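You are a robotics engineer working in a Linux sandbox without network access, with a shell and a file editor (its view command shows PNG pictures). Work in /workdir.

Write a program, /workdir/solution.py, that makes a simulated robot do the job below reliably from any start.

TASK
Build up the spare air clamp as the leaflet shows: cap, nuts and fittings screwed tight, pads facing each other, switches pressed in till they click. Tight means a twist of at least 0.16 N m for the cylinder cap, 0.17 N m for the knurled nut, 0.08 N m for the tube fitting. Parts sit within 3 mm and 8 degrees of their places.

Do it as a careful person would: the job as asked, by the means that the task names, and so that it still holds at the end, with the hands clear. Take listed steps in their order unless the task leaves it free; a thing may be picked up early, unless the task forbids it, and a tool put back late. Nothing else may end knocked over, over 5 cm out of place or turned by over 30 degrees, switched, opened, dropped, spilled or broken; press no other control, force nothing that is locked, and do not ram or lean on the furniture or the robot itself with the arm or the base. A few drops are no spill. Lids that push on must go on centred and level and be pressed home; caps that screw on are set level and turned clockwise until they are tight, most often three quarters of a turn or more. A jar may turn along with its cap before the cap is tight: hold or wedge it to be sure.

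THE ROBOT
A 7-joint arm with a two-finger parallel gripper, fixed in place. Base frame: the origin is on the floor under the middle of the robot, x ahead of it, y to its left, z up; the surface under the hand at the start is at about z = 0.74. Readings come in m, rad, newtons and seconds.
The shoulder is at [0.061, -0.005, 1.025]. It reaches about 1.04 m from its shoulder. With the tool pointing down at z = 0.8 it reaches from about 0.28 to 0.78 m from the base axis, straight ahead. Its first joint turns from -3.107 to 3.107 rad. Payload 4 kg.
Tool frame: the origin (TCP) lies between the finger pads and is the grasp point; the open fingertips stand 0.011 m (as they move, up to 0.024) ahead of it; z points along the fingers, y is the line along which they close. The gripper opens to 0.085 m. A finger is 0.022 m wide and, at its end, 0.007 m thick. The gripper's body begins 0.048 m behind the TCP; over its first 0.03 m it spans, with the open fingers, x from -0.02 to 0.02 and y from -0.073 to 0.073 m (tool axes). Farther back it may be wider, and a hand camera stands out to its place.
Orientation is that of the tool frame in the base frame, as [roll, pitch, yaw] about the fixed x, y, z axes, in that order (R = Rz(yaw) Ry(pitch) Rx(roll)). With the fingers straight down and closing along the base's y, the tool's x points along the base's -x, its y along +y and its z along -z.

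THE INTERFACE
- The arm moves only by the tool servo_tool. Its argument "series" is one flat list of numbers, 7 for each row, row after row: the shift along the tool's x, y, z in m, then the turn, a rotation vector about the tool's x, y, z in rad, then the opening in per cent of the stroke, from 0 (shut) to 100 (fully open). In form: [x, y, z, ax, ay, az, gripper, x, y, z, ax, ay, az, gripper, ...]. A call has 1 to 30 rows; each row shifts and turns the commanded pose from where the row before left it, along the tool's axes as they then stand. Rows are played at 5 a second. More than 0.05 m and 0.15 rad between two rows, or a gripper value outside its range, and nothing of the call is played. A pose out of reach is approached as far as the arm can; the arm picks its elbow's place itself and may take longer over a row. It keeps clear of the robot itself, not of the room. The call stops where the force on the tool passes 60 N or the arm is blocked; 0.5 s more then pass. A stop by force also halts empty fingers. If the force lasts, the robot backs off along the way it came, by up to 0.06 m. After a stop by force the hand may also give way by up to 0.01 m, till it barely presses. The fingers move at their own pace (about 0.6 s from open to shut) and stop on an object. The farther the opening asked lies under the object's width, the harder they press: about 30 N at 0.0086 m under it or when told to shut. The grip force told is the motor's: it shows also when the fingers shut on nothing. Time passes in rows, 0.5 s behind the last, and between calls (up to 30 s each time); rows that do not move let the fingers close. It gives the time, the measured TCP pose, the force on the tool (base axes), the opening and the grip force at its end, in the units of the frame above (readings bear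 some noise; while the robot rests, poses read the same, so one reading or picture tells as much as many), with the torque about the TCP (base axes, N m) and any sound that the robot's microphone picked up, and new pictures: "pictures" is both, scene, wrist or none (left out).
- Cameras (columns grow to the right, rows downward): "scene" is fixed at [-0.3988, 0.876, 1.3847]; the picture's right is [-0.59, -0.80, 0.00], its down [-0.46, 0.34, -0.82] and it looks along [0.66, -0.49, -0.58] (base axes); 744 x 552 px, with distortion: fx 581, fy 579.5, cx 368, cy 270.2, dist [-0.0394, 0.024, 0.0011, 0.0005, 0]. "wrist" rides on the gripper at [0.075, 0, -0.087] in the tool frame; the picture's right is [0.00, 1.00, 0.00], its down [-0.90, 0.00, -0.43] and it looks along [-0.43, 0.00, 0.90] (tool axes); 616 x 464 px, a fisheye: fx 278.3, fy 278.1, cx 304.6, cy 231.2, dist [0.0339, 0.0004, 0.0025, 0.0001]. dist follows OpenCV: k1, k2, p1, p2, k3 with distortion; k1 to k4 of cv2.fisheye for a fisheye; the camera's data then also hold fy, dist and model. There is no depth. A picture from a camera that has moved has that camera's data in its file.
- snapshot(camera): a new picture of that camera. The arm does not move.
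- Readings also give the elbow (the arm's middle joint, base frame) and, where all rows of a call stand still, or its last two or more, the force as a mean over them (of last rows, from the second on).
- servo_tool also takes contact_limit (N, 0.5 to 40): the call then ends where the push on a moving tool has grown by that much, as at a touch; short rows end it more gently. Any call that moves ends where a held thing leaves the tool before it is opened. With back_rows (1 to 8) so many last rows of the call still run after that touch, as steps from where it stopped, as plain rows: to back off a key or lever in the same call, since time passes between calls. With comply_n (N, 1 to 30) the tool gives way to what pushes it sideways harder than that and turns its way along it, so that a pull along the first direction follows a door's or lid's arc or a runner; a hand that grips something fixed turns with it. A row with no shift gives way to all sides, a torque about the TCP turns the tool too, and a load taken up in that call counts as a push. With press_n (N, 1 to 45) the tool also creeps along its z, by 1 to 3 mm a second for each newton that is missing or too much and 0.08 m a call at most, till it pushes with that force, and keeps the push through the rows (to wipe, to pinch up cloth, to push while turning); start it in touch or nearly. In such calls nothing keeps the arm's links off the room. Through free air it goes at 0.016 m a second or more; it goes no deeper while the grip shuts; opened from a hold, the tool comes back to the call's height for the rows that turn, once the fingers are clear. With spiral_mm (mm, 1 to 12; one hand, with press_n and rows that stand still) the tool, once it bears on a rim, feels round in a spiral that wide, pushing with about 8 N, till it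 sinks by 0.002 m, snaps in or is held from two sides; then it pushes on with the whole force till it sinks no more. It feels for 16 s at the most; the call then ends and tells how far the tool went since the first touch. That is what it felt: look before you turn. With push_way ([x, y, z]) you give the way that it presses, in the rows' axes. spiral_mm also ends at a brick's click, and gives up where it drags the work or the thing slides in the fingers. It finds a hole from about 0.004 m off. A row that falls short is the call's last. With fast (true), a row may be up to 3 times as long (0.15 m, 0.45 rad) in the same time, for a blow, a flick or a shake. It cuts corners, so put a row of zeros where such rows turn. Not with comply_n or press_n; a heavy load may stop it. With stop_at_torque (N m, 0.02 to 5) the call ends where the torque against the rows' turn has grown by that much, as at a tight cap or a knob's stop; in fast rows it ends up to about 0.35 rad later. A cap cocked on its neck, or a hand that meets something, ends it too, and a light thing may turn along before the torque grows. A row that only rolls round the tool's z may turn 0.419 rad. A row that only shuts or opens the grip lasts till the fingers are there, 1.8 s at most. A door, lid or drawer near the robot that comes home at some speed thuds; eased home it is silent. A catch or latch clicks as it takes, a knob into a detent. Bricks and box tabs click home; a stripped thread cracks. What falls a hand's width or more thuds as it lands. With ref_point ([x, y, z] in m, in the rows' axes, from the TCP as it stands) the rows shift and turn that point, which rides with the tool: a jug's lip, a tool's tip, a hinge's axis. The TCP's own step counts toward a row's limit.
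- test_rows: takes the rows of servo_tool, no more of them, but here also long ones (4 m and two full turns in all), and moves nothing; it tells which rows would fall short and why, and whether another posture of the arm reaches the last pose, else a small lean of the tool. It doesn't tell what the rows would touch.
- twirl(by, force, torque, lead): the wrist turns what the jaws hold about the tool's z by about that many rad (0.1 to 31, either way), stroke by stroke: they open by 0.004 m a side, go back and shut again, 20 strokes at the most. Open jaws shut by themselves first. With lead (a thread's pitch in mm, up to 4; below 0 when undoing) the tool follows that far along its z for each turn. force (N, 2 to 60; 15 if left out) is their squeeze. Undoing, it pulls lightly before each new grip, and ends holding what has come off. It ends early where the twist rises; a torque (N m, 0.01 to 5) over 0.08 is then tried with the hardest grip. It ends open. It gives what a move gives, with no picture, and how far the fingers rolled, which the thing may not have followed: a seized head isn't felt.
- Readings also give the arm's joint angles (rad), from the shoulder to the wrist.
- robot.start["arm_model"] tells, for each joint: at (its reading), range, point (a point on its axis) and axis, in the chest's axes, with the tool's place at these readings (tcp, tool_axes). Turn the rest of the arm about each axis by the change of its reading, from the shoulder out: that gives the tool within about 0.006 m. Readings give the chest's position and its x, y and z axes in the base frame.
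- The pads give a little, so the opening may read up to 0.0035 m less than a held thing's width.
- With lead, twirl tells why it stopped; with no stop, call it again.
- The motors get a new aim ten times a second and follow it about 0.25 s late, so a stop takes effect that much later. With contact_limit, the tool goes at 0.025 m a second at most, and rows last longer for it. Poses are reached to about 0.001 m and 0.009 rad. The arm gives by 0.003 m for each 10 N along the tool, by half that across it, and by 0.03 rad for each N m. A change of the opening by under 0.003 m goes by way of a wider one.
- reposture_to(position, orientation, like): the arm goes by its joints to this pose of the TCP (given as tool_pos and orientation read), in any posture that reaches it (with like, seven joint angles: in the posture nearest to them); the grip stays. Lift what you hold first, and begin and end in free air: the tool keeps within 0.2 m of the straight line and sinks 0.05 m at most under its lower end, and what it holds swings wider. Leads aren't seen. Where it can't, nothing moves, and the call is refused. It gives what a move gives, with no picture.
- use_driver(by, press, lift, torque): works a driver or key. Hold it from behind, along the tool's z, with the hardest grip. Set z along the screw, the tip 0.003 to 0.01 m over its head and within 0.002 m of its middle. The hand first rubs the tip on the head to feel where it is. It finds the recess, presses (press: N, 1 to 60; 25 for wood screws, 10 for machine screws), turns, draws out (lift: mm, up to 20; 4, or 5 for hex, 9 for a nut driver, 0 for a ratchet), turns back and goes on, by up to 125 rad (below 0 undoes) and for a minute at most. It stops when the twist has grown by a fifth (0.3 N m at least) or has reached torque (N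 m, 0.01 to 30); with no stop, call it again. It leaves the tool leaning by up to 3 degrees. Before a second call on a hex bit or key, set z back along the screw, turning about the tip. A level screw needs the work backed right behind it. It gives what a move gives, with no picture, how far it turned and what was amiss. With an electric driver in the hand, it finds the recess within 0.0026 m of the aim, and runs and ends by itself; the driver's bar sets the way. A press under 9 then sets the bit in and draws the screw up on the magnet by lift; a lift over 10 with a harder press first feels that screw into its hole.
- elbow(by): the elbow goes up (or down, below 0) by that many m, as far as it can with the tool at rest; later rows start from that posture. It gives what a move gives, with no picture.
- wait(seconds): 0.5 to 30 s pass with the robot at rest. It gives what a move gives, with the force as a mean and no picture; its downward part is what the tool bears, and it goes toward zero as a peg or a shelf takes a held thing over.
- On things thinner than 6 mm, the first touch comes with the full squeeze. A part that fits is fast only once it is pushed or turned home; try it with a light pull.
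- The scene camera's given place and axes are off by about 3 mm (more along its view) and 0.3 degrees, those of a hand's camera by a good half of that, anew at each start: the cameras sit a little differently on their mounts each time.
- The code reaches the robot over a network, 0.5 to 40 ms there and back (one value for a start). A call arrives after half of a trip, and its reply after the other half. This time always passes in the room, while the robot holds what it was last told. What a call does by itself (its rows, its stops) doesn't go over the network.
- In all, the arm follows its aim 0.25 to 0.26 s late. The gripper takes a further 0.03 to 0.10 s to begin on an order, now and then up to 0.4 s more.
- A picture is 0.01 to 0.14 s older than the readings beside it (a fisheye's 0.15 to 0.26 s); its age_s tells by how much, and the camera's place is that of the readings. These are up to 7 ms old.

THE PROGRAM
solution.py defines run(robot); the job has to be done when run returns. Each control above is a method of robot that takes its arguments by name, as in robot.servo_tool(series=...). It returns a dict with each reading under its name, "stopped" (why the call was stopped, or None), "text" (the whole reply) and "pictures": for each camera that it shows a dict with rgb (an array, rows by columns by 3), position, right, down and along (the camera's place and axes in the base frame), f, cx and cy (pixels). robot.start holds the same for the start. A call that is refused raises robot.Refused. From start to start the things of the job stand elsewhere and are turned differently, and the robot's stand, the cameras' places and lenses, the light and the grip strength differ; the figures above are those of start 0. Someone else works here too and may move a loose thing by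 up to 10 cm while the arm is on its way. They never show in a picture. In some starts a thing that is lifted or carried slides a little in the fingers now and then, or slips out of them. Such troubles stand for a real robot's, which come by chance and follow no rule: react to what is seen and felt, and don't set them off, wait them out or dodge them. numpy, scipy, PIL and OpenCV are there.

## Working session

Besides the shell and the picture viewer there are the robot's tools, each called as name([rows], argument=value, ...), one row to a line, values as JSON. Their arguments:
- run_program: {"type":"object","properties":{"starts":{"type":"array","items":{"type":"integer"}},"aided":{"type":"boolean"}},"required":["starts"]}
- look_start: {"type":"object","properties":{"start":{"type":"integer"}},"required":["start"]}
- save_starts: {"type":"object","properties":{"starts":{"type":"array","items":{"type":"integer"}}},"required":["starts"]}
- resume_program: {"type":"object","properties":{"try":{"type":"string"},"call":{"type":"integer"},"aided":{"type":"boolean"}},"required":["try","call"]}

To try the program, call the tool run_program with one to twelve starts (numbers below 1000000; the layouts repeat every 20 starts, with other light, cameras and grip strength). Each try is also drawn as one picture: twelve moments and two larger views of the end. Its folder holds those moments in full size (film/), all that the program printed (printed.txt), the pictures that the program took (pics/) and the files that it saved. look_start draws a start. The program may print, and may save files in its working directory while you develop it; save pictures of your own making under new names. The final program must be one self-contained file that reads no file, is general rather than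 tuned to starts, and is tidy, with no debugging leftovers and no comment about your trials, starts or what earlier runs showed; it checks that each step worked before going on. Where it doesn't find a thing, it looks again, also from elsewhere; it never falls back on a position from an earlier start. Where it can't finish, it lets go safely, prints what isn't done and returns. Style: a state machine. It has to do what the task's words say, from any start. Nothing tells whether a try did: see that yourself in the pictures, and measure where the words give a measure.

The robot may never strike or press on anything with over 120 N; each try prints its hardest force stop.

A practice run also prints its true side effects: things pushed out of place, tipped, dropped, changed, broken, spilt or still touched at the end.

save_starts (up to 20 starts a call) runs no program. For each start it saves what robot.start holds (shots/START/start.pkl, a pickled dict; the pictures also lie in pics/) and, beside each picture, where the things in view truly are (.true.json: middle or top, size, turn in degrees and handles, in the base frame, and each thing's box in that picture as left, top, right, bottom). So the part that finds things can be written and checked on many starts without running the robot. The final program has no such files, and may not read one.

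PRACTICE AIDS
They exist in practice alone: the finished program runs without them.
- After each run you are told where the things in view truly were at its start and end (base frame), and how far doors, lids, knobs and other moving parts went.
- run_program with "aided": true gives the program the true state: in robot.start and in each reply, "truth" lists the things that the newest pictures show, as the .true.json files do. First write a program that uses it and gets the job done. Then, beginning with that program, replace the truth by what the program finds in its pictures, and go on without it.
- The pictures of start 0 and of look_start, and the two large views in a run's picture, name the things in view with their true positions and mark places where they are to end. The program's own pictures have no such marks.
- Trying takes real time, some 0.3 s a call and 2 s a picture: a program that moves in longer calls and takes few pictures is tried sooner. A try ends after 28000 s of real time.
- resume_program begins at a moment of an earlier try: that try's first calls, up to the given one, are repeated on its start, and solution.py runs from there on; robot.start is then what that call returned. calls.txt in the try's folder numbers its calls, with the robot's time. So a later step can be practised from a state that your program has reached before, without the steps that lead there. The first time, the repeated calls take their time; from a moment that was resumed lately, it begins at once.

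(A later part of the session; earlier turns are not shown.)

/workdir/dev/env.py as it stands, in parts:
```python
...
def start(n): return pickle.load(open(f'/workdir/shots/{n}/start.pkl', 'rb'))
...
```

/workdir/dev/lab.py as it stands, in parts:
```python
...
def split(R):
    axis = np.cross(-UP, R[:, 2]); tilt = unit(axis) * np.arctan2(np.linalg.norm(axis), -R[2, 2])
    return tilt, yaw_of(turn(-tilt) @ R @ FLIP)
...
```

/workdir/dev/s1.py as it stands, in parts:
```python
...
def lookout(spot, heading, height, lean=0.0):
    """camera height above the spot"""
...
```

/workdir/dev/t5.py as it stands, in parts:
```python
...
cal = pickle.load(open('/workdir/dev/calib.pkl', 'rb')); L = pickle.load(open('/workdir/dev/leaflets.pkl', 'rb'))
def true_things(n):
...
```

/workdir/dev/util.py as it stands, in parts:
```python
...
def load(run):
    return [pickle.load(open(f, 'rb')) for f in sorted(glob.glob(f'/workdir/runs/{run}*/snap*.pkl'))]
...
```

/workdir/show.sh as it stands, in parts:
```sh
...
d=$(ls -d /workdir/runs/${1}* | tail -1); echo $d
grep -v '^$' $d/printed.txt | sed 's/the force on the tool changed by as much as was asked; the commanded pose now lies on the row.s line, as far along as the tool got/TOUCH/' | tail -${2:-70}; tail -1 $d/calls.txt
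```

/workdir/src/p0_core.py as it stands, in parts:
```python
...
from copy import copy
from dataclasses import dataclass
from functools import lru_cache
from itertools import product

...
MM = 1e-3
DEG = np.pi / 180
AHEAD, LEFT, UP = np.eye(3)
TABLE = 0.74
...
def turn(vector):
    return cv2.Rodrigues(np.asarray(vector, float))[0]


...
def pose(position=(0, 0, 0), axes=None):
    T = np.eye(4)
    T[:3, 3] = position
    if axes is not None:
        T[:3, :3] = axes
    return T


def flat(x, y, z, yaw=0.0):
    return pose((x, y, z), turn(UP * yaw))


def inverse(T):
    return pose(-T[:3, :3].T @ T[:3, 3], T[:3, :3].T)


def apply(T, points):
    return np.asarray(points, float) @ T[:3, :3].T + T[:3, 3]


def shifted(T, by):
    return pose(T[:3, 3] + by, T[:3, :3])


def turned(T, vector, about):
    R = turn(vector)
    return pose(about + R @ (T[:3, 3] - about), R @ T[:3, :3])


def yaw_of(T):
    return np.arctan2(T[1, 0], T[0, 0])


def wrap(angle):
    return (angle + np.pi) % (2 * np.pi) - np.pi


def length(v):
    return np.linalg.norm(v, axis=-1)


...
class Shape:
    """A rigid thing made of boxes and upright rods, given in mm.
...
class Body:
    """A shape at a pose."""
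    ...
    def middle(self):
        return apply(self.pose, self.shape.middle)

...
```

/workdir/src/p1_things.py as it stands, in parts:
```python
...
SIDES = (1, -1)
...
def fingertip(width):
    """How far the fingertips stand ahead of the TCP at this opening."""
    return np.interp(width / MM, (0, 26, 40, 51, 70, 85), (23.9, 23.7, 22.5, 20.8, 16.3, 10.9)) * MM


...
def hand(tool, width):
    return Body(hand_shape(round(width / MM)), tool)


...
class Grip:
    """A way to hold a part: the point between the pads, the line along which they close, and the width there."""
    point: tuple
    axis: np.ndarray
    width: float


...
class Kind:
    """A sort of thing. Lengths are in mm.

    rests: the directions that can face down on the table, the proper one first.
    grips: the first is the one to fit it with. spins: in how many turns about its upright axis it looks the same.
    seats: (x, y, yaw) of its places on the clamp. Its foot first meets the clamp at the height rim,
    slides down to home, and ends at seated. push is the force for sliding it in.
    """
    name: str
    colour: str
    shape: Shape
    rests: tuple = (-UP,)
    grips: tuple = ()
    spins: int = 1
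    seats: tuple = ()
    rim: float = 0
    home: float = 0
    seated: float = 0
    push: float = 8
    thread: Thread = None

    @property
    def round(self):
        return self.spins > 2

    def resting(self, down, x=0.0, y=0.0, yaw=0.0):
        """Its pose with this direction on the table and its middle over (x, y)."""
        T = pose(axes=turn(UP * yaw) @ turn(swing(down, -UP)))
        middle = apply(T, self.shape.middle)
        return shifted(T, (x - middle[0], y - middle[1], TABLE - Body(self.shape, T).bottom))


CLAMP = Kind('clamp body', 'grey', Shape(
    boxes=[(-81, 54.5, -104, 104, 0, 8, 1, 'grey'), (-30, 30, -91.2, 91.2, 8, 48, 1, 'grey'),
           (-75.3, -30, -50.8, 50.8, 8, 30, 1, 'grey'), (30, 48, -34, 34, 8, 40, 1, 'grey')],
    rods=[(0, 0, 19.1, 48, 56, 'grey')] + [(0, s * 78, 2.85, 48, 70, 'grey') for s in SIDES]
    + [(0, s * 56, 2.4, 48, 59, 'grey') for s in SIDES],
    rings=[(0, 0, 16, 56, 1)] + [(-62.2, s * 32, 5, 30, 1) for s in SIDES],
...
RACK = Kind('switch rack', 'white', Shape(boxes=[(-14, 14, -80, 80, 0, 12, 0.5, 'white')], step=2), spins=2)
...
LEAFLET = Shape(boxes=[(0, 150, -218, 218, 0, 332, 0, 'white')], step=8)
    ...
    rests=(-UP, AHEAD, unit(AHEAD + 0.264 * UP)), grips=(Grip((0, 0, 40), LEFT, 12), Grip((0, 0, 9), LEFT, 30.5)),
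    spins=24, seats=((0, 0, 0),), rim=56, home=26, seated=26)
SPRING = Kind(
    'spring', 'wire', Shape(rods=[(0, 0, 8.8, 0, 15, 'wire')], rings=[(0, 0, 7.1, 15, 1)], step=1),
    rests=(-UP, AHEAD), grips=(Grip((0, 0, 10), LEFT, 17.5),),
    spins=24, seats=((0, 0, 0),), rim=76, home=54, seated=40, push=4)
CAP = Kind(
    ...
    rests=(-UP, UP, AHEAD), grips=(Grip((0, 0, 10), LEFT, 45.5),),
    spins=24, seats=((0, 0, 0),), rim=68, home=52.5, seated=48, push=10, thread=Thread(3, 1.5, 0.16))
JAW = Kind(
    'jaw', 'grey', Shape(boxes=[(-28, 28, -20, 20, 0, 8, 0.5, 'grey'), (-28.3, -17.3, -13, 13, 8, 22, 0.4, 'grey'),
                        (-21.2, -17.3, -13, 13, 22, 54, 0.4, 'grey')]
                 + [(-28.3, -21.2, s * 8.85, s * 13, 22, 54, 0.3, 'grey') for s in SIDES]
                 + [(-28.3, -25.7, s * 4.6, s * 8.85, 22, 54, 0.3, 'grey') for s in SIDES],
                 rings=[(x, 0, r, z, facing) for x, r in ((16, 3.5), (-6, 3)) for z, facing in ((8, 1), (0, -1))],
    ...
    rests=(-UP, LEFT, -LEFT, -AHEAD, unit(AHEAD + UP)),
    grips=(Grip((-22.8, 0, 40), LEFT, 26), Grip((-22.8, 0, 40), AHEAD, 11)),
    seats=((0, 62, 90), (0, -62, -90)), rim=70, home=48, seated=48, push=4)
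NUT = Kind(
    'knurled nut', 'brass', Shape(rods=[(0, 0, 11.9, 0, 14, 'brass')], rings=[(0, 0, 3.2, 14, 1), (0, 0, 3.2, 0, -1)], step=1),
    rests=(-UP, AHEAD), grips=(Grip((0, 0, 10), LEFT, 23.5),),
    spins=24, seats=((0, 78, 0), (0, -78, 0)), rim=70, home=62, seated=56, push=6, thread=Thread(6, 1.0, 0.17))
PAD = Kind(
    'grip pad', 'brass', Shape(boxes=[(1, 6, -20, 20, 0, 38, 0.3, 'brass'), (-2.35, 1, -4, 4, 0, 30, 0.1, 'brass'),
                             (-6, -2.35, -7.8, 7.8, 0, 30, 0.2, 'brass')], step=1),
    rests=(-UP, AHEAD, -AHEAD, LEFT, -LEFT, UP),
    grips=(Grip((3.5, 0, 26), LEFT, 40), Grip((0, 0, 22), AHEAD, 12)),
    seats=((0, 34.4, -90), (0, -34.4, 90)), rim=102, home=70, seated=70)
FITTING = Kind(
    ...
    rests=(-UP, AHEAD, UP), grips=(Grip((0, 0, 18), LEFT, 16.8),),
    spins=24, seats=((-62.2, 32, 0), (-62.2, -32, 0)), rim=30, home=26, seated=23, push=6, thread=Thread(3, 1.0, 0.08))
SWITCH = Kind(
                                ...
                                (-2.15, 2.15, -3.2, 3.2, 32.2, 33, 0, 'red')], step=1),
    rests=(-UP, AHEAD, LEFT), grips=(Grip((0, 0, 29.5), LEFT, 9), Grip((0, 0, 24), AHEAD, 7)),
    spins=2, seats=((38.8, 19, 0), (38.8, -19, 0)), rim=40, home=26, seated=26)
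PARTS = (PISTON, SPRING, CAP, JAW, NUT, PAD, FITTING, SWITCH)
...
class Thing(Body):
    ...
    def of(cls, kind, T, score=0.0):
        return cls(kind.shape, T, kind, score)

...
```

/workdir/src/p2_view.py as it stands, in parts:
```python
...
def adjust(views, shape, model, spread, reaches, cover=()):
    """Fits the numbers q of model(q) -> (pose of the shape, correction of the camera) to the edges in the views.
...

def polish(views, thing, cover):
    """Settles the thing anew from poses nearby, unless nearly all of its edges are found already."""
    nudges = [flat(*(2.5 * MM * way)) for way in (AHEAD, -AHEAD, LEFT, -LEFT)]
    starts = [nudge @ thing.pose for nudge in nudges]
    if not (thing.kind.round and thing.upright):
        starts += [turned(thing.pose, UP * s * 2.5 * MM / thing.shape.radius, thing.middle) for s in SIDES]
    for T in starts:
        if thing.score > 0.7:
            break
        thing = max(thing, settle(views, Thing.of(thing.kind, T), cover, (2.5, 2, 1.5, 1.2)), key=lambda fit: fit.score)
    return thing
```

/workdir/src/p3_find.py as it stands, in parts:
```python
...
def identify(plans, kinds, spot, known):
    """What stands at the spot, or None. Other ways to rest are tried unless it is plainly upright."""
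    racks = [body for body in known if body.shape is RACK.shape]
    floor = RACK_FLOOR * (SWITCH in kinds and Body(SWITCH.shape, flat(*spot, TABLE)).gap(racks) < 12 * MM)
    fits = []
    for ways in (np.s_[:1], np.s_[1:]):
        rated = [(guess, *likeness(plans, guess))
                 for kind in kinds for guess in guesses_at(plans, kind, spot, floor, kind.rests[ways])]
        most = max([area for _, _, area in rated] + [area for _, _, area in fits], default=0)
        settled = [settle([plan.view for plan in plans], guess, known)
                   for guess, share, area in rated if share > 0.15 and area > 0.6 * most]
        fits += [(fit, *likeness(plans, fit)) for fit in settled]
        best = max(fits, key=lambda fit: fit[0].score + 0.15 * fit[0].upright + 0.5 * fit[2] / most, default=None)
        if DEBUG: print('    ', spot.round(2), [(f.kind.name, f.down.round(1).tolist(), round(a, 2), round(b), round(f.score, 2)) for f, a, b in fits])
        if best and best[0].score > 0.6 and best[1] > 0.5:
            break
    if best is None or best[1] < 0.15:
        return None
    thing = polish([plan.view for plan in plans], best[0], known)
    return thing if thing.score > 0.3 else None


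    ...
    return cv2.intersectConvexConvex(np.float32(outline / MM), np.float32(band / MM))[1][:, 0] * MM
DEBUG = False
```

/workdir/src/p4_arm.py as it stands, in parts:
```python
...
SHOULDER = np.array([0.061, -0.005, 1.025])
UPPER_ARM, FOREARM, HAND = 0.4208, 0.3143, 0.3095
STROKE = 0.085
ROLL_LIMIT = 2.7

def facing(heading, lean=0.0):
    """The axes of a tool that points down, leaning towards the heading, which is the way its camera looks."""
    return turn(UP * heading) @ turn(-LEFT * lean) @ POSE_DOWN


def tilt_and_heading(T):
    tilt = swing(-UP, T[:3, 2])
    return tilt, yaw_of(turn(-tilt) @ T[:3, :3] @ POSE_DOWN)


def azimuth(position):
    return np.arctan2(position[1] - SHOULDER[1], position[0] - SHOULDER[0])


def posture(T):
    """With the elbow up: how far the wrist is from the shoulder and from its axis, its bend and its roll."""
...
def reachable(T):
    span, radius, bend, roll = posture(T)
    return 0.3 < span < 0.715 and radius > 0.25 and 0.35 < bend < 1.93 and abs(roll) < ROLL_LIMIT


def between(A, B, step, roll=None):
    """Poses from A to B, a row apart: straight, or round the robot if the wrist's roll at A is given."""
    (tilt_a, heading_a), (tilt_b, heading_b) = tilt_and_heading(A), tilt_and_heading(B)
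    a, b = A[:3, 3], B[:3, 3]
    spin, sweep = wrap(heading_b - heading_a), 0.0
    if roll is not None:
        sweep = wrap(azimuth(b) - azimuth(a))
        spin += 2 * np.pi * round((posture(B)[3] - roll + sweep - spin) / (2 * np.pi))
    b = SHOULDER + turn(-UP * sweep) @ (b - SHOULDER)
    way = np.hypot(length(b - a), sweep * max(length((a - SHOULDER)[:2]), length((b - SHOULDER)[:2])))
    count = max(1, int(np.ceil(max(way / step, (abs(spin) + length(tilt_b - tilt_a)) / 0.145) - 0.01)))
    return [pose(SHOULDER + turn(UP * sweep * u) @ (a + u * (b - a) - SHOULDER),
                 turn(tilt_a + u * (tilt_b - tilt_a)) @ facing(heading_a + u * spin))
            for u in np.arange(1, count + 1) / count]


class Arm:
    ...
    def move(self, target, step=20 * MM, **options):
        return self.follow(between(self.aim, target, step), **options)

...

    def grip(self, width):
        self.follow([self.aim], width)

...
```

```bash
cd /workdir; grep -v '^$' runs/015_start19/printed.txt | sed 's/the force on the tool changed by as much as was asked; the commanded pose now lies on the row.s line, as far along as the tool got/TOUCH/' | cut -c1-230 | sed -n 1,75p
```

```text
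grip      t468 p [-1.2 81.6 84.3] tip 61.1 h -71.6 e [0.  0.1 0. ] [ 0. -1. -0.] F [0.3, -0.2, 0.2] [0.02, -0.01, 0.0] o 0.0315 0.1 mean force: [0.06, -0.33, -0.09]
go        t469 p [-0.8 78.8 84.9] tip 61.7 h -50.0 e [-0.8  0.8  1.2] [3. 0. 2.] F [0.2, 1.3, 0.4] [0.01, 0.01, 0.01] o 0.0315 0.1 
grip      t470 p [-0.7 78.8 85.1] tip 61.4 h -50.1 e [-0.7  0.8  1.4] [ 4. -1.  0.] F [-0.5, 0.5, 1.0] [-0.04, -0.02, 0.04] o 0.0236 37.7 mean force: [0.14, 0.09, 0.09]
   crank 0 -55.3 [0.03, 0.03, 0.03] 0.0236 mean force: [-1.76, -1.12, 2.58]
   crank 1 -61.3 [0.04, 0.03, -0.06] 0.0236 mean force: [-0.37, 0.12, 2.21]
   crank 2 -67.0 [0.1, -0.01, 0.03] 0.0231 mean force: [0.39, 0.45, 2.42]
   crank 3 -72.6 [0.08, 0.03, 0.08] 0.0231 mean force: [0.51, 0.11, 2.75]
   crank 4 -78.3 [0.31, 0.14, 0.02] 0.0231 mean force: [2.61, 2.14, 1.95]
   crank 5 -83.5 [0.31, 0.24, -0.01] 0.0231 mean force: [2.33, 2.13, 2.7]
   crank 6 -89.1 [0.27, 0.09, 0.2] 0.0237 mean force: [3.47, 1.89, 2.79]
   crank 7 -95.3 [0.4, 0.29, 0.15] 0.0237 mean force: [3.26, 1.59, 2.92]
   crank 8 -101.0 [0.15, 0.19, 0.08] 0.0239 mean force: [2.02, -0.75, 1.73]
   crank 9 -106.6 [0.2, 0.13, 0.02] 0.0239 mean force: [4.28, 0.23, 0.07]
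   crank 10 -112.8 [0.05, -0.13, -0.06] 0.0234 mean force: [3.92, -0.23, 0.35]
   crank 11 -118.2 [0.16, 0.17, 0.21] 0.0233 mean force: [4.19, -0.98, -0.14]
   crank 12 -123.6 [0.29, 0.16, 0.22] 0.0236 mean force: [3.52, -0.21, 0.03]
   crank 13 -129.4 [0.32, 0.27, 0.11] 0.024 mean force: [3.18, -1.71, 1.42]
    nut [ 0.4 77.4 63. ] -74.0 0 [0.796, 0.81]
grip      t517 p [-0.2 78.  83.1] tip 59.9 h -130.3 e [-0.2  0.  -0.6] [-0. -5.  0.] F [-0.6, 0.1, 1.0] [-0.02, 0.0, -0.01] o 0.0316 0.1 mean force: [0.63, -0.33, 0.24]
go        t518 p [ -0.2  80.1 190.7] tip 167.5 h -130.3 e [-0.2  2.1  0.7] [-0. -5.  0.] F [-0.5, -0.1, 0.5] [0.04, 0.0, 0.01] o 0.0316 0.0 
over      t524 p [ -61.5 -201.2   72.2] tip 52.5 h 88.0 e [ 0.7 -1.2 -2.3] [ 2. -4.  2.] F [0.2, 0.0, -0.4] [0.02, 0.01, 0.03] o 0.0555 0.0 
down      t526 p [ -61.2 -200.4   44.5] tip 24.8 h 88.0 e [ 1.  -0.4  0. ] [ 2. -4.  2.] F [-0.7, -0.1, 0.4] [-0.01, -0.01, -0.04] o 0.0555 0.1 
grip      t527 p [ -61.2 -200.5   44.6] tip 22.1 h 88.0 e [ 1.  -0.5  0.1] [ 2. -4.  2.] F [-0.2, -0.4, 1.2] [0.0, -0.02, 0.0] o 0.0402 38.1 mean force: [-0.09, -0.54, 0.09]
lift      t528 p [ -61.8 -200.3   64.6] tip 42.1 h 88.0 e [ 0.4 -0.3  0.1] [ 2. -2.  2.] F [0.6, 0.1, 0.2] [-0.01, -0.03, 0.02] o 0.0402 38.2 
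over      t535 p [ -1.  32. 157.] tip 134.5 h -88.9 e [-1.   1.1  0.5] [ 4. -1.  5.] F [-0.2, -0.3, 0.2] [-0.02, 0.0, 0.02] o 0.0402 38.1 
creep     t537 p [ -0.5  31.3 152.7] tip 130.2 h -88.9 e [-0.5  0.4  0.2] [ 2. -1.  5.] F [0.6, -0.9, -0.3] [0.0, 0.01, 0.0] o 0.0402 38.5 
    pad [ -0.7  34.4 126. ] 92.0 0 [0.847, 0.885]
insert    t543 p [  1.3  31.1 114.5] tip 92.0 h -88.9 e [ 0.5  0.6 -0. ] [ 4. -1.  5.] F [0.3, 0.0, 1.1] [0.04, -0.01, 0.03] o 0.0402 37.7 stopped in row 25: TOUCH
    pad [ 1.3 34.4 89. ] 92.0 0 [0.81, 0.848]
grip      t545 p [  0.9  30.9 114.4] tip 93.5 h -88.9 e [ 0.1  0.4 -0.1] [ 4. -2.  5.] F [0.1, -0.5, -0.7] [0.0, -0.01, 0.0] o 0.0506 0.2 mean force: [0.32, 0.31, -0.15]
go        t546 p [  0.9  30.7 180.1] tip 159.2 h -88.9 e [0.1 0.2 0.1] [ 5. -3.  5.] F [1.1, 0.7, -0.9] [0.0, 0.03, 0.05] o 0.0506 0.1 
    pad [ 1.3 34.4 89. ] 91.0 0 [0.81, 0.848]
over      t551 p [-161.1  -90.9   80.4] tip 56.7 h -179.7 e [-1.1 -0.7 -0.4] [2. 2. 7.] F [-0.4, 1.3, 0.9] [-0.01, 0.0, 0.0] o 0.0207 0.0 
down      t553 p [-160.   -91.    50.2] tip 26.5 h -179.6 e [ 0.  -0.8 -0.6] [4. 2. 9.] F [-0.2, 0.2, -0.3] [0.03, -0.01, 0.01] o 0.0207 0.1 
grip      t554 p [-159.9  -91.2   50.3] tip 26.5 h -179.7 e [ 0.1 -1.  -0.5] [4. 2. 7.] F [0.5, 0.0, 0.4] [0.01, -0.01, 0.02] o 0.0092 37.9 mean force: [0.0, 0.11, -0.14]
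lift      t555 p [-159.2  -90.9   70.4] tip 46.6 h -179.6 e [ 0.8 -0.7 -0.4] [4. 0. 9.] F [-0.7, -0.7, -0.3] [0.0, 0.05, -0.01] o 0.0092 37.7 
go        t556 p [-160.9  -90.5  119.1] tip 95.3 h -179.7 e [-0.9 -0.3 -0.9] [4. 0. 7.] F [0.2, -0.4, -0.4] [-0.02, 0.01, -0.01] o 0.0092 37.4 
    switch [-161.   -90.2   88. ] -90.0 2 [0.811, 0.845]
over      t561 p [ 37.6 -19.3  97.5] tip 73.7 h -179.7 e [-1.2 -0.3 -0.3] [2. 2. 7.] F [-0.1, 0.8, -0.5] [0.0, -0.01, -0.05] o 0.0092 38.1 
creep     t562 p [ 38.5 -18.3  92.4] tip 68.6 h -179.6 e [-0.3  0.7 -1.4] [4. 2. 9.] F [0.3, 0.0, 1.0] [0.01, 0.0, -0.01] o 0.0092 38.2 
    switch [ 38.2 -17.7  62. ] -90.0 2 [0.786, 0.819]
insert    t566 p [ 39.6 -19.8  74.2] tip 50.4 h -179.7 e [0.1 0.5 0.4] [-0. -0.  7.] F [0.6, -1.4, 1.3] [-0.06, -0.02, 0.02] o 0.0092 37.5 
    switch [ 39.2 -19.7  43. ] -90.0 2 [0.767, 0.8]
deeper    t568 p [ 39.3 -19.5  73.4] tip 49.6 h -179.7 e [-0.2  0.8  0.6] [-0. -0.  7.] F [2.4, -2.8, 3.3] [-0.13, -0.01, -0.03] o 0.0087 38.2 heard: snap
deeper    t569 p [ 39.4 -19.6  73.1] tip 49.3 h -179.7 e [-0.1  0.7  0.3] [-2. -0.  7.] F [1.7, -1.8, 2.5] [-0.16, 0.01, -0.01] o 0.0087 37.3 mean force: [1.65, -2.5, 2.48]
deeper    t569 p [ 39.4 -19.5  73.1] tip 49.3 h -179.7 e [-0.1  0.8  0.3] [-2. -0.  7.] F [0.7, -3.0, 2.4] [-0.15, -0.03, -0.04] o 0.0087 38.0 mean force: [0.89, -2.57, 2.32]
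    switch [ 39.2 -19.7  43. ] -90.0 0 [0.766, 0.799]
grip      t571 p [ 39.2 -18.8  72.1] tip 48.3 h -179.7 e [-0.3  1.5 -0.7] [-1. -0.  7.] F [0.6, -0.1, -0.5] [0.0, 0.03, -0.02] o 0.0168 0.1 mean force: [0.25, -0.69, 0.81]
go        t572 p [ 40.  -18.4 130. ] tip 106.2 h -179.7 e [0.5 1.9 0. ] [-1. -0.  7.] F [1.0, 0.4, 0.5] [-0.03, 0.01, -0.01] o 0.0168 0.0 
grip      t573 p [ 39.9 -18.2 130.1] tip 106.2 h -179.7 e [0.4 2.1 0.1] [-1. -0.  7.] F [-0.2, 0.2, 0.2] [-0.02, -0.02, -0.04] o 0.0 30.6 mean force: [-0.13, -0.03, -0.27]
    switch [ 39.2 -19.7  43. ] -90.0 0 [0.766, 0.799]
touch     t579 p [ 39.4 -20.   82.9] tip 59.0 h -179.7 e [-0.1  0.3 -0. ] [-1. -0.  7.] F [0.3, -0.2, 0.9] [-0.01, 0.01, 0.02] o 0.0 27.9 stopped in row 18: TOUCH
press     t580 p [ 39.4 -19.9  82.8] tip 58.9 h -179.7 e [-0.1  0.4 -0.1] [-1. -2.  7.] F [-1.3, -0.8, 5.0] [0.02, 0.0, 0.01] o 0.0 28.2 mean force: [-1.0, -0.6, 4.38]
press     t582 p [ 39.5 -19.8  82.7] tip 58.8 h -179.7 e [ 0.1  0.1 -0.1] [ 1. -2.  0.] F [-1.1, -0.9, 9.3] [-0.01, 0.11, 0.02] o 0.0 27.2 mean force: [-2.26, -1.23, 9.29]
press     t583 p [ 39.6 -19.7  82.6] tip 58.7 h -179.7 e [ 0.1  0.1 -0.1] [0. 0. 0.] F [-3.1, -2.4, 14.3] [-0.04, 0.09, 0.01] o 0.0 27.3 mean force: [-3.3, -2.09, 14.05]
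press     t585 p [ 39.5 -19.7  82.5] tip 58.6 h -179.7 e [-0.1  0.  -0.1] [ 1. -3.  0.] F [-2.9, -2.8, 21.8] [-0.02, 0.07, -0.03] o 0.0 28.3 mean force: [-3.35, -2.29, 19.36]
go        t586 p [ 38.2 -19.9 167.7] tip 143.8 h -179.7 e [ -1.3  -0.2 -12.3] [-0.  2.  0.] F [-0.3, -0.4, 0.1] [0.0, 0.01, 0.04] o 0.0 30.9 
    switch [ 39.2 -19.7  43. ] -90.0 0 [0.766, 0.799]
over      t590 p [-217.3   -6.7   55.4] tip 32.3 h 179.8 e [ -0.5   0.4 -10.4] [-4.  5. -2.] F [0.0, -0.4, -0.7] [0.0, -0.02, -0.02] o 0.0329 0.0 
down      t592 p [-218.2   -7.    25.6] tip 2.5 h 179.7 e [ -1.4   0.1 -10.2] [-4.  5. -3.] F [0.0, -0.8, 0.1] [-0.01, 0.03, -0.01] o 0.0329 0.0 
grip      t593 p [-218.3   -6.8   25.6] tip 1.8 h 179.8 e [ -1.5   0.3 -10.2] [-4.  5. -2.] F [-0.2, 0.5, 0.0] [0.02, 0.03, 0.03] o 0.0169 37.6 mean force: [0.19, 0.25, 0.08]
lift      t594 p [-217.3   -6.5   45.5] tip 21.7 h 179.7 e [ -0.5   0.6 -10.3] [-2.  5. -3.] F [-0.4, 0.3, 0.1] [0.01, 0.01, -0.03] o 0.0169 37.8 
over      t598 p [-62.4  34.8  64.5] tip 40.7 h -146.0 e [ -0.2   2.8 -11.3] [-2.  4. -5.] F [-0.4, -0.2, -1.7] [0.02, 0.0, 0.04] o 0.0169 37.0 
creep     t599 p [-62.5  32.8  60.4] tip 36.6 h -146.0 e [ -0.3   0.8 -11.4] [-2.  4. -5.] F [0.1, -0.5, -0.7] [-0.01, 0.02, 0.01] o 0.0169 38.2 
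    fitting [-61.7  33.5  50. ] -65.0 0 [0.775, 0.805]
insert    t602 p [-63.2  30.9  54.4] tip 30.6 h -146.0 e [-0.6  0.5 -0. ] [-2.  4. -5.] F [0.9, 0.6, 1.3] [0.01, 0.0, -0.02] o 0.0169 38.0 stopped in row 7: TOUCH
    fitting [-62.7  31.5  44. ] -65.0 0 [0.769, 0.799]
press     t605 p [-63.2  30.9  54.3] tip 30.5 h -146.0 e [-0.6  0.5 -0.1] [-2.  4. -5.] F [-1.3, 0.1, 3.5] [-0.01, -0.01, 0.01] o 0.0169 38.0 mean force: [-0.31, -0.87, 3.69]
turn      t606 p [-62.7  31.7  54.3] tip 30.5 h -168.6 e [0.5 0.8 0. ] [   3.   -3. -394.] F [1.8, 2.0, 4.4] [-0.04, -0.02, 0.01] o 0.0169 37.9 
turn      t607 p [-63.1  32.4  54.1] tip 30.3 h 168.4 e [ 0.1  1.5 -0.2] [   3.   -0. -796.] F [0.8, 1.0, 2.9] [0.01, -0.08, 0.05] o 0.0169 37.8 
turn      t609 p [-62.8  31.9  54.2] tip 30.4 h 145.4 e [ 0.4  1.  -0.1] [   -4.    -2. -1197.] F [0.3, 2.3, 3.8] [0.06, -0.06, -0.02] o 0.0169 37.7 
    fitting [-61.7  31.5  44. ] -133.0 0 [0.769, 0.799]
grip      t611 p [-62.8  31.9  54.1] tip 30.4 h 145.3 e [ 0.   0.  -0.1] [-0. -0. -2.] F [0.2, 0.0, -0.5] [0.0, -0.02, 0.0] o 0.024 0.1 mean force: [0.05, 0.0, 0.24]
go        t614 p [-61.7  30.5  53.8] tip 30.1 h -140.1 e [ 0.5 -1.5 -0.4] [-0. -0. -2.] F [0.4, 0.3, 3.8] [0.0, -0.03, 0.0] o 0.024 0.2 
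stroke    t615 p [-62.1  31.6  54.2] tip 30.4 h -150.5 e [ 0.1 -0.4  0. ] [   0.    0. -183.] F [1.4, 0.5, 0.9] [0.03, 0.01, 0.01] o 0.0168 37.9 stopped in row 4: the torque grew by the amount asked; the commanded pose is now the 
```

```bash
cd /workdir; python3 - <<'EOF'
p='src/p1_things.py'; s=open(p).read()
s=s.replace('''    """A way to hold a part: the point between the pads, the line along which they close, and the width there."""
    point: tuple
    axis: np.ndarray
    width: float
''','''    """A way to hold a part: the point between the pads, the best way for the tool's y, and the width there."""
    point: tuple
    axis: np.ndarray
    width: float

    def __post_init__(self):
        self.point, self.width = np.array(self.point) * MM, self.width * MM
''')
s=s.replace("Grip((-22.8, 0, 40), LEFT, 26)","Grip((-22.8, 0, 40), -LEFT, 26)").replace("Grip((0, 0, 29.5), LEFT, 9)","Grip((4, 0, 30), -LEFT, 9)")
s=s.replace("slides down to home, and ends at seated. push is the force for sliding it in.","slides down to home, give or take slack, and ends at seated. push is the force for sliding it in.")
s=s.replace("    seated: float = 0\n","    slack: float = 0\n    seated: float = 0\n")
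for a,b in (("home=26, seated=26)\nSPRING","home=26, slack=8, seated=26)\nSPRING"),("home=54, seated=40","home=55, slack=5, seated=40"),("home=52.5, seated=48","home=52.5, slack=2, seated=48"),("home=48, seated=48","home=48, slack=5, seated=48"),("home=62, seated=56","home=62, slack=3, seated=56"),("home=70, seated=70","home=70, slack=6, seated=70"),("home=26, seated=23","home=26, slack=1.8, seated=23"),("rim=40, home=26, seated=26","rim=40, home=26, slack=1, seated=26")):
    assert a in s, a
    s=s.replace(a,b)
open(p,'w').write(s)

p='src/p4_arm.py'; s=open(p).read()
s=s.replace('''def between(A, B, step, roll=None):''','''def lookout(spot, heading, height):
    """A pose with the camera this high over the spot, tilted as far as it takes to reach it, or None."""
    upright = pose(spot + UP * height, facing(heading)) @ pose(-CAMERA)
    side = turn(UP * azimuth(spot)) @ LEFT
    tilted = (turned(upright, side * tilt * DEG, spot) for tilt in sorted(range(-40, 41, 4), key=abs))
    return next((T for T in tilted if reachable(T) and posture(T)[0] < 0.69), None)


def between(A, B, step, roll=None):''')
s=s.replace("STROKE = 0.085\n","CAMERA = np.array([0.075, 0, -0.087])\nSTROKE = 0.085\n")
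s=s.replace('''    def grip(self, width):''','''    def descend(self, target, stages, limit, point=(0, 0, 0)):
        """Comes down to the target in stages of (height, row length), and tells whether it met nothing.

        After each stage the aim is trimmed by how far the point, given in the tool's frame, is off.
        """
        trim = np.zeros(3)
        for height, step in stages:
            goal = shifted(target, UP * height * MM)
            if not self.move(shifted(goal, trim), step * MM, contact_limit=limit):
                return False
            trim += 0.7 * (apply(goal, point) - apply(self.tool, point))
        return True

    def grip(self, width):''')
open(p,'w').write(s)

p='src/p2_view.py'; s=open(p).read()
s=s.replace("\n\n\n\ndef polish","\n\n\ndef polish").rstrip('\n')+'''


def locate_load(view, tool, load, pivot, cover):
    """The held thing, in the tool's frame, as the view shows it. It may have slid or turned between the pads."""
    def fit(start, spread, reaches):
        def model(q):
            return tool @ shifted(turned(start, LEFT * q[2], pivot), (q[0], 0, q[1])), pose()

        q, share = adjust([view], load.shape, model, spread, reaches, cover)
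        return Thing.of(load.kind, inverse(tool) @ model(q)[0], share)

    return fit(load.pose, (1 * MM, 0.1 * MM, 0.005), (3, 2, 1.5, 1.2))


def locate_on_seat(view, thing, cover):
    """The thing, moved straight up or down to where its edges are seen."""
    def model(q):
        return shifted(thing.pose, q), pose()

    q, share = adjust([view], thing.shape, model, (0.1 * MM, 0.1 * MM, 5 * MM), (3, 2, 1.5, 1.2), cover)
    return Thing.of(thing.kind, model(q)[0], share)


'''
open(p,'w').write(s)
for p in ('src/p3_find.py','src/p4_arm.py','src/p1_things.py'):
    s=open(p).read().replace("DEBUG = False\n","")
    s='\n'.join(l for l in s.split('\n') if 'if DEBUG' not in l)
    open(p,'w').write(s.rstrip('\n')+'\n\n\n')
EOF
cat > src/p5_bench.py <<'EOF'
# ---------------------------------------------------------------- planning

HOVER = 75 * MM
ROOM = 12 * MM
LEANS = np.arange(-60, 46, 7.5) * DEG
PROBE = Shape(rods=[(0, 0, 2, 0, 10, '')], step=10)


def hold_of(grip, side=1, lean=0.0, edge=0):
    """The pose in the tool's frame of an upright part in this grip."""
    return inverse(tool_for(pose(), grip, side, lean, edge))


def tool_for(T, grip, side=1, lean=0.0, edge=0):
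    """The tool's pose to take a part at T. With edge at 1 or -1 a corner of the pads takes it."""
    axis = side * T[:3, :3] @ grip.axis
    on_pads = (6.5 * MM * edge, 0, fingertip(grip.width) - (6 - 1.5 * abs(edge)) * MM)
    return pose(apply(T, grip.point), facing(np.arctan2(-axis[0], axis[1]), lean)) @ pose(-np.array(on_pads))


@dataclass
class Seat:
    """The place of a part on the clamp. The hand is free to turn a round part by arc to either side."""
    kind: Kind
    pose: np.ndarray
    arc: float = 0.0

    def at(self, height, yaw=0.0):
        """The part's pose with its foot at this height over the table, in mm."""
        return self.pose @ flat(0, 0, (height - self.kind.seated) * MM, yaw)


@dataclass
class Grasp:
    """A way to pick up a thing. hold is the thing's pose in the tool's frame.

    goal is the thing as it is to be set down, if it can't be fitted from this hold.
    """
    thing: Thing
    grip: Grip
    tool: np.ndarray
    hold: np.ndarray
    opening: float
    cost: float
    goal: Thing = None


class Bench:
    """What is known of the table: the clamp, the leaflet, the mat's outline, the loose and the fitted things."""

    def __init__(self, clamp):
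        self.clamp, self.leaflet, self.mat = clamp, None, None
        self.loose, self.fitted = [], {}

    def bodies(self, *but):
        return [body for body in (self.clamp, self.leaflet, *self.fitted.values(), *self.loose)
                if body and body not in but]

    def room(self, tool, width, load=None, but=None):
        """How near the hand and its load come to anything on the table."""
        others = self.bodies(but)
        gap = hand(tool, width).gap(others)
        return Body(load.shape, tool @ load.pose).gap(others, gap) if load else gap

    def seat(self, kind, index):
        x, y, yaw = kind.seats[index]
        T = self.clamp.pose @ flat(x * MM, y * MM, kind.seated * MM, yaw * DEG)
        if kind is PAD:
            T = self.fitted[JAW, index].pose @ inverse(self.seat(JAW, index).pose) @ T
        if not kind.round:
            return Seat(kind, T)
        grip, runs = kind.grips[0], [[]]
        for heading in azimuth(T[:3, 3]) + np.arange(40, 321, 5) * DEG:
            tool = tool_for(flat(*T[:3, 3], heading) @ pose(UP * MM * max(0, kind.home - kind.seated - 6)), grip)
            if reachable(tool) and self.room(tool, grip.width + 8 * MM) > 2.5 * MM:
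                runs[-1].append(heading)
            else:
                runs.append([])
        run = max(runs, key=len) or [yaw_of(T) + np.pi / 2]
        return Seat(kind, flat(*T[:3, 3], np.mean(run)), np.ptp(run) / 2)

    def route(self, start, roll, goal, width, load=None):
        """Poses from start to goal that keep clear of everything, or None."""
        def clear(poses, room):
            return all(0.25 < posture(T)[0] < 0.728 and self.room(T, width, load) >= room for T in poses)

        def high(poses):
            bodies = [body for T in poses for body in (hand(T, width), load and Body(load.shape, T @ load.pose))]
            return min(body.bottom for body in bodies if body) > TABLE + 58 * MM

        def via(T, height, pull):
            return shifted(T, turn(UP * azimuth(T[:3, 3])) @ (-pull, 0, height - T[2, 3]))

        top = max(start[2, 3], goal[2, 3])
        vias = [(start, goal)] + [(via(start, top + rise, pull), via(goal, top + rise, pull))
                                  for pull, rise in product((0, 0.05, 0.1), (0, 0.03, 0.06, 0.1))]
        near = 0.7 * min(ROOM, self.room(start, width, load), self.room(goal, width, load))
        for a, b in vias:
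            across = between(a, b, ROOM, roll)
            if high(across) and clear(across, ROOM) and clear(between(start, a, ROOM) + between(b, goal, ROOM), near):
                legs = between(start, a, 30 * MM), between(a, b, 40 * MM, roll), between(b, goal, 25 * MM)
                return [*legs[0], a, *legs[1], b, *legs[2]]
        return None

    def grasps(self, thing, grips, leans):
        """The ways to take the thing with these grips and leans, the best first."""
        kind, found = thing.kind, []
        spins = kind.spins if abs(thing.down[2]) > 0.99 else 1
        for grip, spin, side, lean in product(grips, range(spins), SIDES[:1 + (spins <= 2)], leans):
            T = thing.pose @ flat(0, 0, 0, 2 * np.pi * spin / spins)
            if abs(T[2, :3] @ grip.axis) > 0.1:
                continue
            for edge in (0, np.sign(lean))[:1 + (lean != 0)]:
                tool = tool_for(T, grip, side, lean, edge)
                tool = shifted(tool, UP * np.clip(TABLE + 1.5 * MM - hand(tool, grip.width).bottom, 0, 2.5 * MM))
                if not (reachable(tool) and reachable(shifted(tool, UP * HOVER))
                        and hand(tool, grip.width + 8 * MM).gap([thing]) > 1 * MM
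                        and hand(tool, grip.width).bottom > TABLE + 1 * MM):
                    continue
                for spare in (16 * MM, 8 * MM):
                    room = self.room(tool, grip.width + spare, but=thing)
                    if room > 2.5 * MM:
                        cost = 2 * MM / room + 4 * MM / spare + abs(lean) + 0.1 * abs(posture(tool)[3]) + 0.5 * (side < 0)
                        found.append(Grasp(thing, grip, tool, inverse(tool) @ T, grip.width + spare, cost))
                        break
        return sorted(found, key=lambda grasp: grasp.cost)

    def suits(self, seat, hold, but=None):
        """Whether a part in this hold can be brought home."""
        tool = seat.at(seat.kind.home) @ inverse(hold)
        return reachable(tool) and self.room(tool, seat.kind.grips[0].width + 6 * MM, but=but) > 1 * MM

    def spots(self, thing):
        """A few free places on the mat to set the thing down, well within reach."""
        rated = []
        for x, y in product(np.arange(-200, 121, 40) * MM, np.arange(-280, 281, 40) * MM):
            spot = apply(self.clamp.pose, (x, y, 0))
            inside = cv2.pointPolygonTest(np.float32(self.mat / MM), spot[:2] / MM, True) * MM
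            room = min(inside, Body(PROBE, pose(spot)).gap(self.bodies(thing), 80 * MM))
            if room > thing.shape.radius + 12 * MM:
                far = abs(length((spot - SHOULDER)[:2]) - 0.52)
                rated.append((0.3 * far + 0.05 * length(spot - thing.middle) - room, spot))
        spots = []
        for _, spot in sorted(rated, key=lambda pair: pair[0]):
            if all(length(spot - other) > 70 * MM for other in spots):
                spots.append(spot)
        return spots[:4]

    def goals(self, thing, hold, width, rests, spots):
        """The thing as it could be set down from this hold, in these ways to rest, at these spots."""
        for down, spot, bearing in product(rests, spots, (180, 135, 225, 90, 270, 45, 315, 0)):
            way = hold[:3, :3] @ down
            if abs(way[1]) > 0.1:
                continue
            T = pose(axes=facing(azimuth(spot) + bearing * DEG, np.arctan2(way[0], way[2]))) @ hold
            body = Body(thing.shape, T)
            T = shifted(T, spot - (*body.middle[:2], body.bottom))
            tool = T @ inverse(hold)
            if (reachable(tool) and reachable(shifted(tool, UP * HOVER)) and hand(tool, width).bottom > TABLE - 1.5 * MM
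                    and self.room(tool, width + 12 * MM, but=thing) > 8 * MM):
                yield Thing.of(thing.kind, T)

    def plan(self, thing, seat, moves, spots, original=None):
        """The first grasp of a way to bring the thing home that sets it down this often on the way, or None."""
        kind = thing.kind
        if moves == 0:
            grasps = self.grasps(thing, kind.grips[:1], [0]) if thing.upright else []
            return next((grasp for grasp in grasps if self.suits(seat, grasp.hold, thing)), None)
        rests = kind.rests[:1] if moves == 1 else kind.rests
        for grasp in self.grasps(thing, kind.grips, LEANS[::2] if thing.upright else LEANS)[:40]:
            for goal in islice(self.goals(thing, grasp.hold, grasp.grip.width, rests, spots), 6):
                if self.without(thing).plan(goal, seat, moves - 1, spots):
                    return replace(grasp, goal=goal)
        return None

    def without(self, thing):
        bench = copy(self)
        bench.loose = [other for other in self.loose if other is not thing]
        return bench

    def choose(self, things, seat):
        """The easiest grasp that helps to bring one of these things home, or None."""
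        for moves in range(4):
            plans = [self.plan(thing, seat, moves, self.spots(thing) if moves else ()) for thing in things]
            if any(plans):
                return min(filter(None, plans), key=lambda grasp: grasp.cost)
        return None


EOF
sed -i 's/^from dataclasses import dataclass$/from dataclasses import dataclass, replace\nfrom enum import Enum, auto/; s/^from itertools import product$/from itertools import islice, product/' src/p0_core.py
sed -i 's/    def plan(self, thing, seat, moves, spots, original=None):/    def plan(self, thing, seat, moves, spots):/' src/p5_bench.py
cat > dev/t13.py <<'EOF'
only=1
exec(open('/workdir/dev/t7.py').read())
def bench_of(n):
    C, G = cal[n]; b = Bench(Thing.of(CLAMP, C)); b.leaflet = Body(LEAFLET, L[n])
    b.mat = apply(C, [(-0.235,-0.37,0),(0.4,-0.37,0),(0.4,0.325,0),(-0.235,0.325,0)])[:, :2]
    b.loose = true_things(n) + [Thing.of(RACK, C @ flat(-0.16,-0.07,0))]
    return b
def rel(b, T): return f"({(apply(inverse(b.clamp.pose), T[:3,3])*1000).round()} h{wrap(tilt_and_heading(T)[1]-yaw_of(b.clamp.pose))/DEG:.0f} l{np.arctan2(-T[2,0], -T[2,2])/DEG:.0f})"
if __name__ != 'lib' and len(sys.argv) > 1:
  for n in eval(sys.argv[1]):
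    b = bench_of(n); t0 = time.time(); out = []
    T = lookout(b.clamp.middle * (1,1,0) + UP*TABLE, yaw_of(b.clamp.pose) + np.pi, 0.22)
    for kind in PARTS:
      for i in range(len(kind.seats)):
        seat = b.seat(kind, i)
        if kind.thread and len(sys.argv) > 2: out.append(f'{kind.name} h{wrap(yaw_of(seat.pose)-yaw_of(b.clamp.pose))/DEG:.0f} arc {seat.arc/DEG:.0f}')
        while True:
            t = time.time(); g = b.choose([x for x in b.loose if x.kind is kind], seat)
            if g is None: out.append(f'NO PLAN {kind.name}'); break
            H = shifted(g.tool, UP*HOVER)
            if b.route(T, posture(T)[3], H, g.opening) is None: out.append(f'NO ROUTE to {kind.name}')
            b.loose.remove(g.thing); load = Thing.of(kind, g.hold)
            if g.cost > 1.2 or g.goal: out.append(f'{kind.name} c{g.cost:.1f} {rel(b, g.tool)} {time.time()-t:.0f}s' + (f' -> {rel(b, g.goal.pose @ inverse(g.hold))}' if g.goal else ''))
            T = shifted(g.goal.pose @ inverse(g.hold), UP*HOVER) if g.goal else seat.at(122) @ inverse(g.hold)
            if b.route(H, posture(H)[3], T, g.grip.width, load) is None: out.append(f'NO ROUTE with {kind.name}')
            if g.goal: b.loose.append(g.goal)
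            else: break
        b.fitted[kind, i] = Thing.of(kind, seat.pose)
    print(n, round(time.time() - t0), 's', ' | '.join(out), flush=True)
EOF
(timeout 550 python3 dev/t13.py "range(0,20,2)" > /tmp/a.txt 2>&1 & timeout 550 python3 dev/t13.py "range(1,20,2)" v > /tmp/b.txt 2>&1; wait); cat /tmp/a.txt /tmp/b.txt
```

```text
0 15 s cylinder cap c0.8 ([99. 59. 28.] h172 l-15) 2s -> ([ -39. -241.   28.] h140 l-15) | jaw c0.7 ([-22. 262.  60.] h-158 l-15) 1s -> ([ -24. -223.   60.] h140 l-15) | jaw c1.2 ([ 77. 206.  60.] h23 l30) 0s -> ([ -38. -217.   60.] h-175 l30) | grip pad c0.7 ([110.  -7.  42.] h-160 l-15) 1s -> ([ -39. -241.   42.] h140 l-15) | grip pad c1.1 ([ 89. 162.  37.] h-22 l30) 1s -> ([ -31. -239.   37.] h-175 l30)
2 12 s spring c0.7 ([ -4. 264.  30.] h-117 l-15) 1s -> ([  41. -201.   30.] h145 l-15) | jaw c0.8 ([ 46. 190.  60.] h169 l-15) 1s -> ([  54. -182.   60.] h145 l-15) | knurled nut c0.6 ([-182. -235.   27.] h-173 l15) 1s -> ([  45. -199.   27.] h-170 l15) | grip pad c0.8 ([ 187. -210.   39.] h-126 l-15) 1s -> ([  36. -197.   39.] h145 l-15)
4 15 s knurled nut c0.7 ([112. -96.  30.] h175 l-15) 3s -> ([-119.  240.   30.] h160 l-15) | knurled nut c0.7 ([  68. -236.   30.] h153 l-15) 2s -> ([-119.  240.   30.] h160 l-15)
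6 12 s cylinder cap c1.3 ([226. 276.  27.] h-37 l45) 1s -> ([ -44. -246.   27.] h59 l45) | grip pad c0.5 ([ 58. 118.  40.] h-162 l-0) 1s -> ([-40. 200.  40.] h-165 l-0) | tube fitting c1.4 ([ -68. -156.   28.] h144 l30) 1s -> ([-132. -256.   22.] h-126 l-60)
8 16 s piston c0.7 ([127.  54.  60.] h170 l-15) 3s -> ([-79. 159.  60.] h140 l-15) | cylinder cap c1.0 ([186. 291.  26.] h177 l-30) 1s -> ([-86. 165.  26.] h140 l-30) | tube fitting c0.7 ([ 128. -141.   38.] h155 l-15) 2s -> ([-79. 199.  38.] h144 l-15)
10 10 s jaw c0.7 ([103. 285.  57.] h-148 l-15) 0s -> ([-167.  182.   57.] h-173 l-15)
12 13 s piston c0.7 ([ 58. 220.  27.] h-144 l-15) 2s -> ([-160.   76.   27.] h-91 l-15) | grip pad c1.2 ([ 89. 111.  45.] h-121 l-15) 1s -> ([ -36. -203.   45.] h145 l-15)
14 17 s cylinder cap c0.7 ([-52. 252.  28.] h-136 l-15) 2s -> ([ -79. -281.   28.] h130 l-15) | jaw c1.0 ([ 24. 255.  60.] h-173 l-30) 1s -> ([-162.  143.   60.] h174 l-30) | tube fitting c0.7 ([ 10. 175.  38.] h-153 l-15) 3s -> ([ -79. -201.   38.] h139 l-15)
16 16 s spring c0.7 ([ 87. 136.  30.] h-144 l-15) 2s -> ([-159.   81.   30.] h-138 l-15) | jaw c0.7 ([-43. 218.  60.] h-146 l-15) 0s -> ([-175.  105.   60.] h-135 l-15) | tube fitting c0.8 ([91. 31. 38.] h-138 l-15) 5s -> ([ -39. -201.   38.] h145 l-15)
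18 9 s 
```

```bash
cd /workdir; cat /tmp/b.txt | cut -c1-600; python3 - <<'EOF'
p='src/p5_bench.py'; s=open(p).read()
s=s.replace('''            grasps = self.grasps(thing, kind.grips[:1], [0]) if thing.upright else []
            return next((grasp for grasp in grasps if self.suits(seat, grasp.hold, thing)), None)
''','''            grasps = (grasp for lean in (0, 7.5, 15, 30) if thing.upright
                      for grasp in self.grasps(thing, kind.grips[:1], {-lean * DEG, lean * DEG}))
            return next((grasp for grasp in grasps if self.suits(seat, grasp.hold, thing)), None)
''')
s=s.replace('''        tool = seat.at(seat.kind.home) @ inverse(hold)
        return reachable(tool) and self.room(tool, seat.kind.grips[0].width + 6 * MM, but=but) > 1 * MM
''','''        kind = seat.kind
        tools = [seat.at(kind.home, yaw) @ inverse(hold) for yaw in (0, -seat.first_stroke)]
        return (all(reachable(tool) and self.room(tool, kind.grips[0].width + 8 * MM, but=but) > 1.5 * MM for tool in tools)
                and reachable(shifted(tools[0], UP * HOVER)))
''')
s=s.replace('''    def at(self, height, yaw=0.0):''','''    @property
    def first_stroke(self):
        return min(self.arc, 0.6) if self.kind.thread else 0.0

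    def at(self, height, yaw=0.0):''')
s=s.replace("for edge in (0, np.sign(lean))[:1 + (lean != 0)]:","for edge in (0, np.sign(lean))[:1 + (abs(lean) > 20 * DEG)]:")
open(p,'w').write(s)
EOF
(timeout 550 python3 dev/t13.py "range(0,20,2)" > /tmp/a.txt 2>&1 & timeout 550 python3 dev/t13.py "range(1,20,2)" > /tmp/b.txt 2>&1; wait); cat /tmp/a.txt /tmp/b.txt; python3 dev/t13.py "[0,19]" v
```

```text
0 18 s jaw c0.7 ([-28. 260.  57.] h-158 l-15) 1s -> ([ -29. -220.   57.] h140 l-15) | jaw c1.2 ([ 77. 206.  60.] h23 l30) 0s -> ([ -38. -217.   60.] h-175 l30) | grip pad c0.7 ([104.  -9.  39.] h-160 l-15) 1s -> ([ -44. -237.   39.] h140 l-15) | grip pad c1.3 ([ 95. 154.  40.] h68 l30) 0s
2 14 s grip pad c0.8 ([ 187. -210.   39.] h-126 l-15) 1s -> ([  36. -197.   39.] h145 l-15)
4 12 s 
6 17 s cylinder cap c1.3 ([226. 276.  27.] h-37 l45) 2s -> ([ -44. -246.   27.] h59 l45) | grip pad c1.8 ([ 57. 122.  40.] h-72 l30) 1s | tube fitting c1.4 ([ -68. -156.   28.] h144 l30) 1s -> ([-132. -256.   22.] h-126 l-60)
8 11 s cylinder cap c1.0 ([186. 291.  26.] h177 l-30) 1s -> ([-86. 165.  26.] h140 l-30)
10 11 s jaw c0.7 ([103. 285.  57.] h-148 l-15) 0s -> ([-167.  182.   57.] h-173 l-15)
12 13 s piston c0.7 ([ 58. 220.  27.] h-144 l-15) 3s -> ([-160.   76.   27.] h-91 l-15) | grip pad c1.2 ([ 86. 106.  42.] h-121 l-15) 0s
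14 9 s jaw c1.0 ([ 24. 255.  60.] h-173 l-30) 1s -> ([-162.  143.   60.] h174 l-30)
16 9 s 
18 7 s 
0 8 s cylinder cap h-152 arc 140 | jaw c0.7 ([-28. 260.  57.] h-158 l-15) 1s -> ([ -29. -220.   57.] h140 l-15) | jaw c1.2 ([ 77. 206.  60.] h23 l30) 0s -> ([ -38. -217.   60.] h-175 l30) | knurled nut h-89 arc 27 | knurled nut h88 arc 28 | grip pad c0.7 ([104.  -9.  39.] h-160 l-15) 1s -> ([ -44. -237.   39.] h140 l-15) | grip pad c1.3 ([ 95. 154.  40.] h68 l30) 0s | tube fitting h-179 arc 48 | tube fitting h-180 arc 47
19 6 s cylinder cap h-148 arc 140 | knurled nut h-89 arc 27 | knurled nut h-90 arc 30 | tube fitting h-179 arc 47 | tube fitting h-180 arc 48
```

```bash
cd /workdir; cat > /tmp/x.py <<'EOF'
import sys; sys.argv=['x']
exec(open('/workdir/dev/t13.py').read())
b = bench_of(19); b.loose=[]
for i in (0,1): b.fitted[JAW,i]=Thing.of(JAW,b.seat(JAW,i).pose)
s=b.seat(NUT,0)
for z in (56,58):
  print([ (a, round(hand(tool_for(s.at(z,a*DEG),NUT.grips[0]),0.0315).gap([b.clamp])*1000,1), round(hand(tool_for(s.at(z,a*DEG),NUT.grips[0]),0.0315).gap(list(b.fitted.values()))*1000,1)) for a in range(0,91,10)])
b = bench_of(1)
for kind in PARTS:
    for th in b.loose:
        if th.kind is kind:
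            t=time.time(); g=b.grasps(th, kind.grips, LEANS[::2]); print(kind.name, (apply(inverse(b.clamp.pose), th.middle)*1000).round(), round(length(th.middle-SHOULDER),2), len(g), [rel(b,x.tool) for x in g[:2]], round(time.time()-t,1))
EOF
python3 /tmp/x.py
```

```text
[(0, np.float64(12.5), np.float64(4.5)), (10, np.float64(12.5), np.float64(4.5)), (20, np.float64(10.3), np.float64(4.5)), (30, np.float64(7.0), np.float64(2.4)), (40, np.float64(3.8), 0.0), (50, np.float64(1.6), 0.0), (60, np.float64(1.5), 0.0), (70, np.float64(1.5), 0.0), (80, np.float64(1.5), 0.0), (90, np.float64(1.5), 0.0)]
[(0, np.float64(13.1), np.float64(6.5)), (10, np.float64(13.1), np.float64(6.5)), (20, np.float64(10.8), np.float64(6.5)), (30, np.float64(7.7), np.float64(2.4)), (40, np.float64(5.0), 0.0), (50, np.float64(3.6), 0.0), (60, np.float64(3.5), 0.0), (70, np.float64(3.5), 0.0), (80, np.float64(3.5), 0.0), (90, np.float64(3.5), 0.0)]
piston [-167. -201.   25.] 0.54 292 ['([-167. -201.   58.] h-178 l-0)', '([-167. -201.   58.] h167 l-0)'] 2.8
spring [-109.   70.    7.] 0.65 82 ['([-109.   70.   28.] h180 l-0)', '([-109.   70.   28.] h-165 l-0)'] 2.2
cylinder cap [-62. 277.   7.] 0.79 51 ['([-65. 275.  25.] h-142 l-15)', '([-64. 274.  25.] h-127 l-15)'] 0.8
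jaw [-126.  197.   27.] 0.69 26 ['([-105.  188.   58.] h-23 l-0)', '([-105.  188.   58.] h67 l-0)'] 0.2
jaw [ 42. 288.  27.] 0.87 10 ['([ 50. 299.  55.] h56 l30)', '([ 53. 303.  60.] h56 l30)'] 0.1
knurled nut [ 10. 176.   7.] 0.79 38 ['([  6. 173.  27.] h-148 l-15)', '([  6. 174.  27.] h-163 l-15)'] 1.0
knurled nut [-34. 144.   7.] 0.74 61 ['([-34. 144.  28.] h-119 l-0)', '([-34. 144.  28.] h-104 l-0)'] 1.4
grip pad [   7. -257.   19.] 0.7 22 ['([   7. -257.   40.] h-103 l-0)', '([   8. -253.   39.] h-103 l15)'] 0.2
grip pad [  43. -163.   19.] 0.73 20 ['([  43. -163.   40.] h152 l-0)', '([  42. -166.   42.] h-118 l-0)'] 0.3
tube fitting [ -88. -130.   15.] 0.62 161 ['([ -88. -130.   36.] h-129 l-0)', '([ -88. -130.   36.] h-114 l-0)'] 2.7
tube fitting [ -20. -136.   15.] 0.68 88 ['([ -20. -136.   36.] h99 l-0)', '([ -20. -136.   36.] h-126 l-0)'] 2.5
reed switch [-160.  -90.   19.] 0.56 52 ['([-156.  -90.   51.] h180 l-0)', '([-160.  -90.   45.] h-90 l-0)'] 0.7
reed switch [-160. -130.   19.] 0.55 56 ['([-156. -130.   51.] h180 l-0)', '([-160. -130.   45.] h-90 l-0)'] 0.5
```

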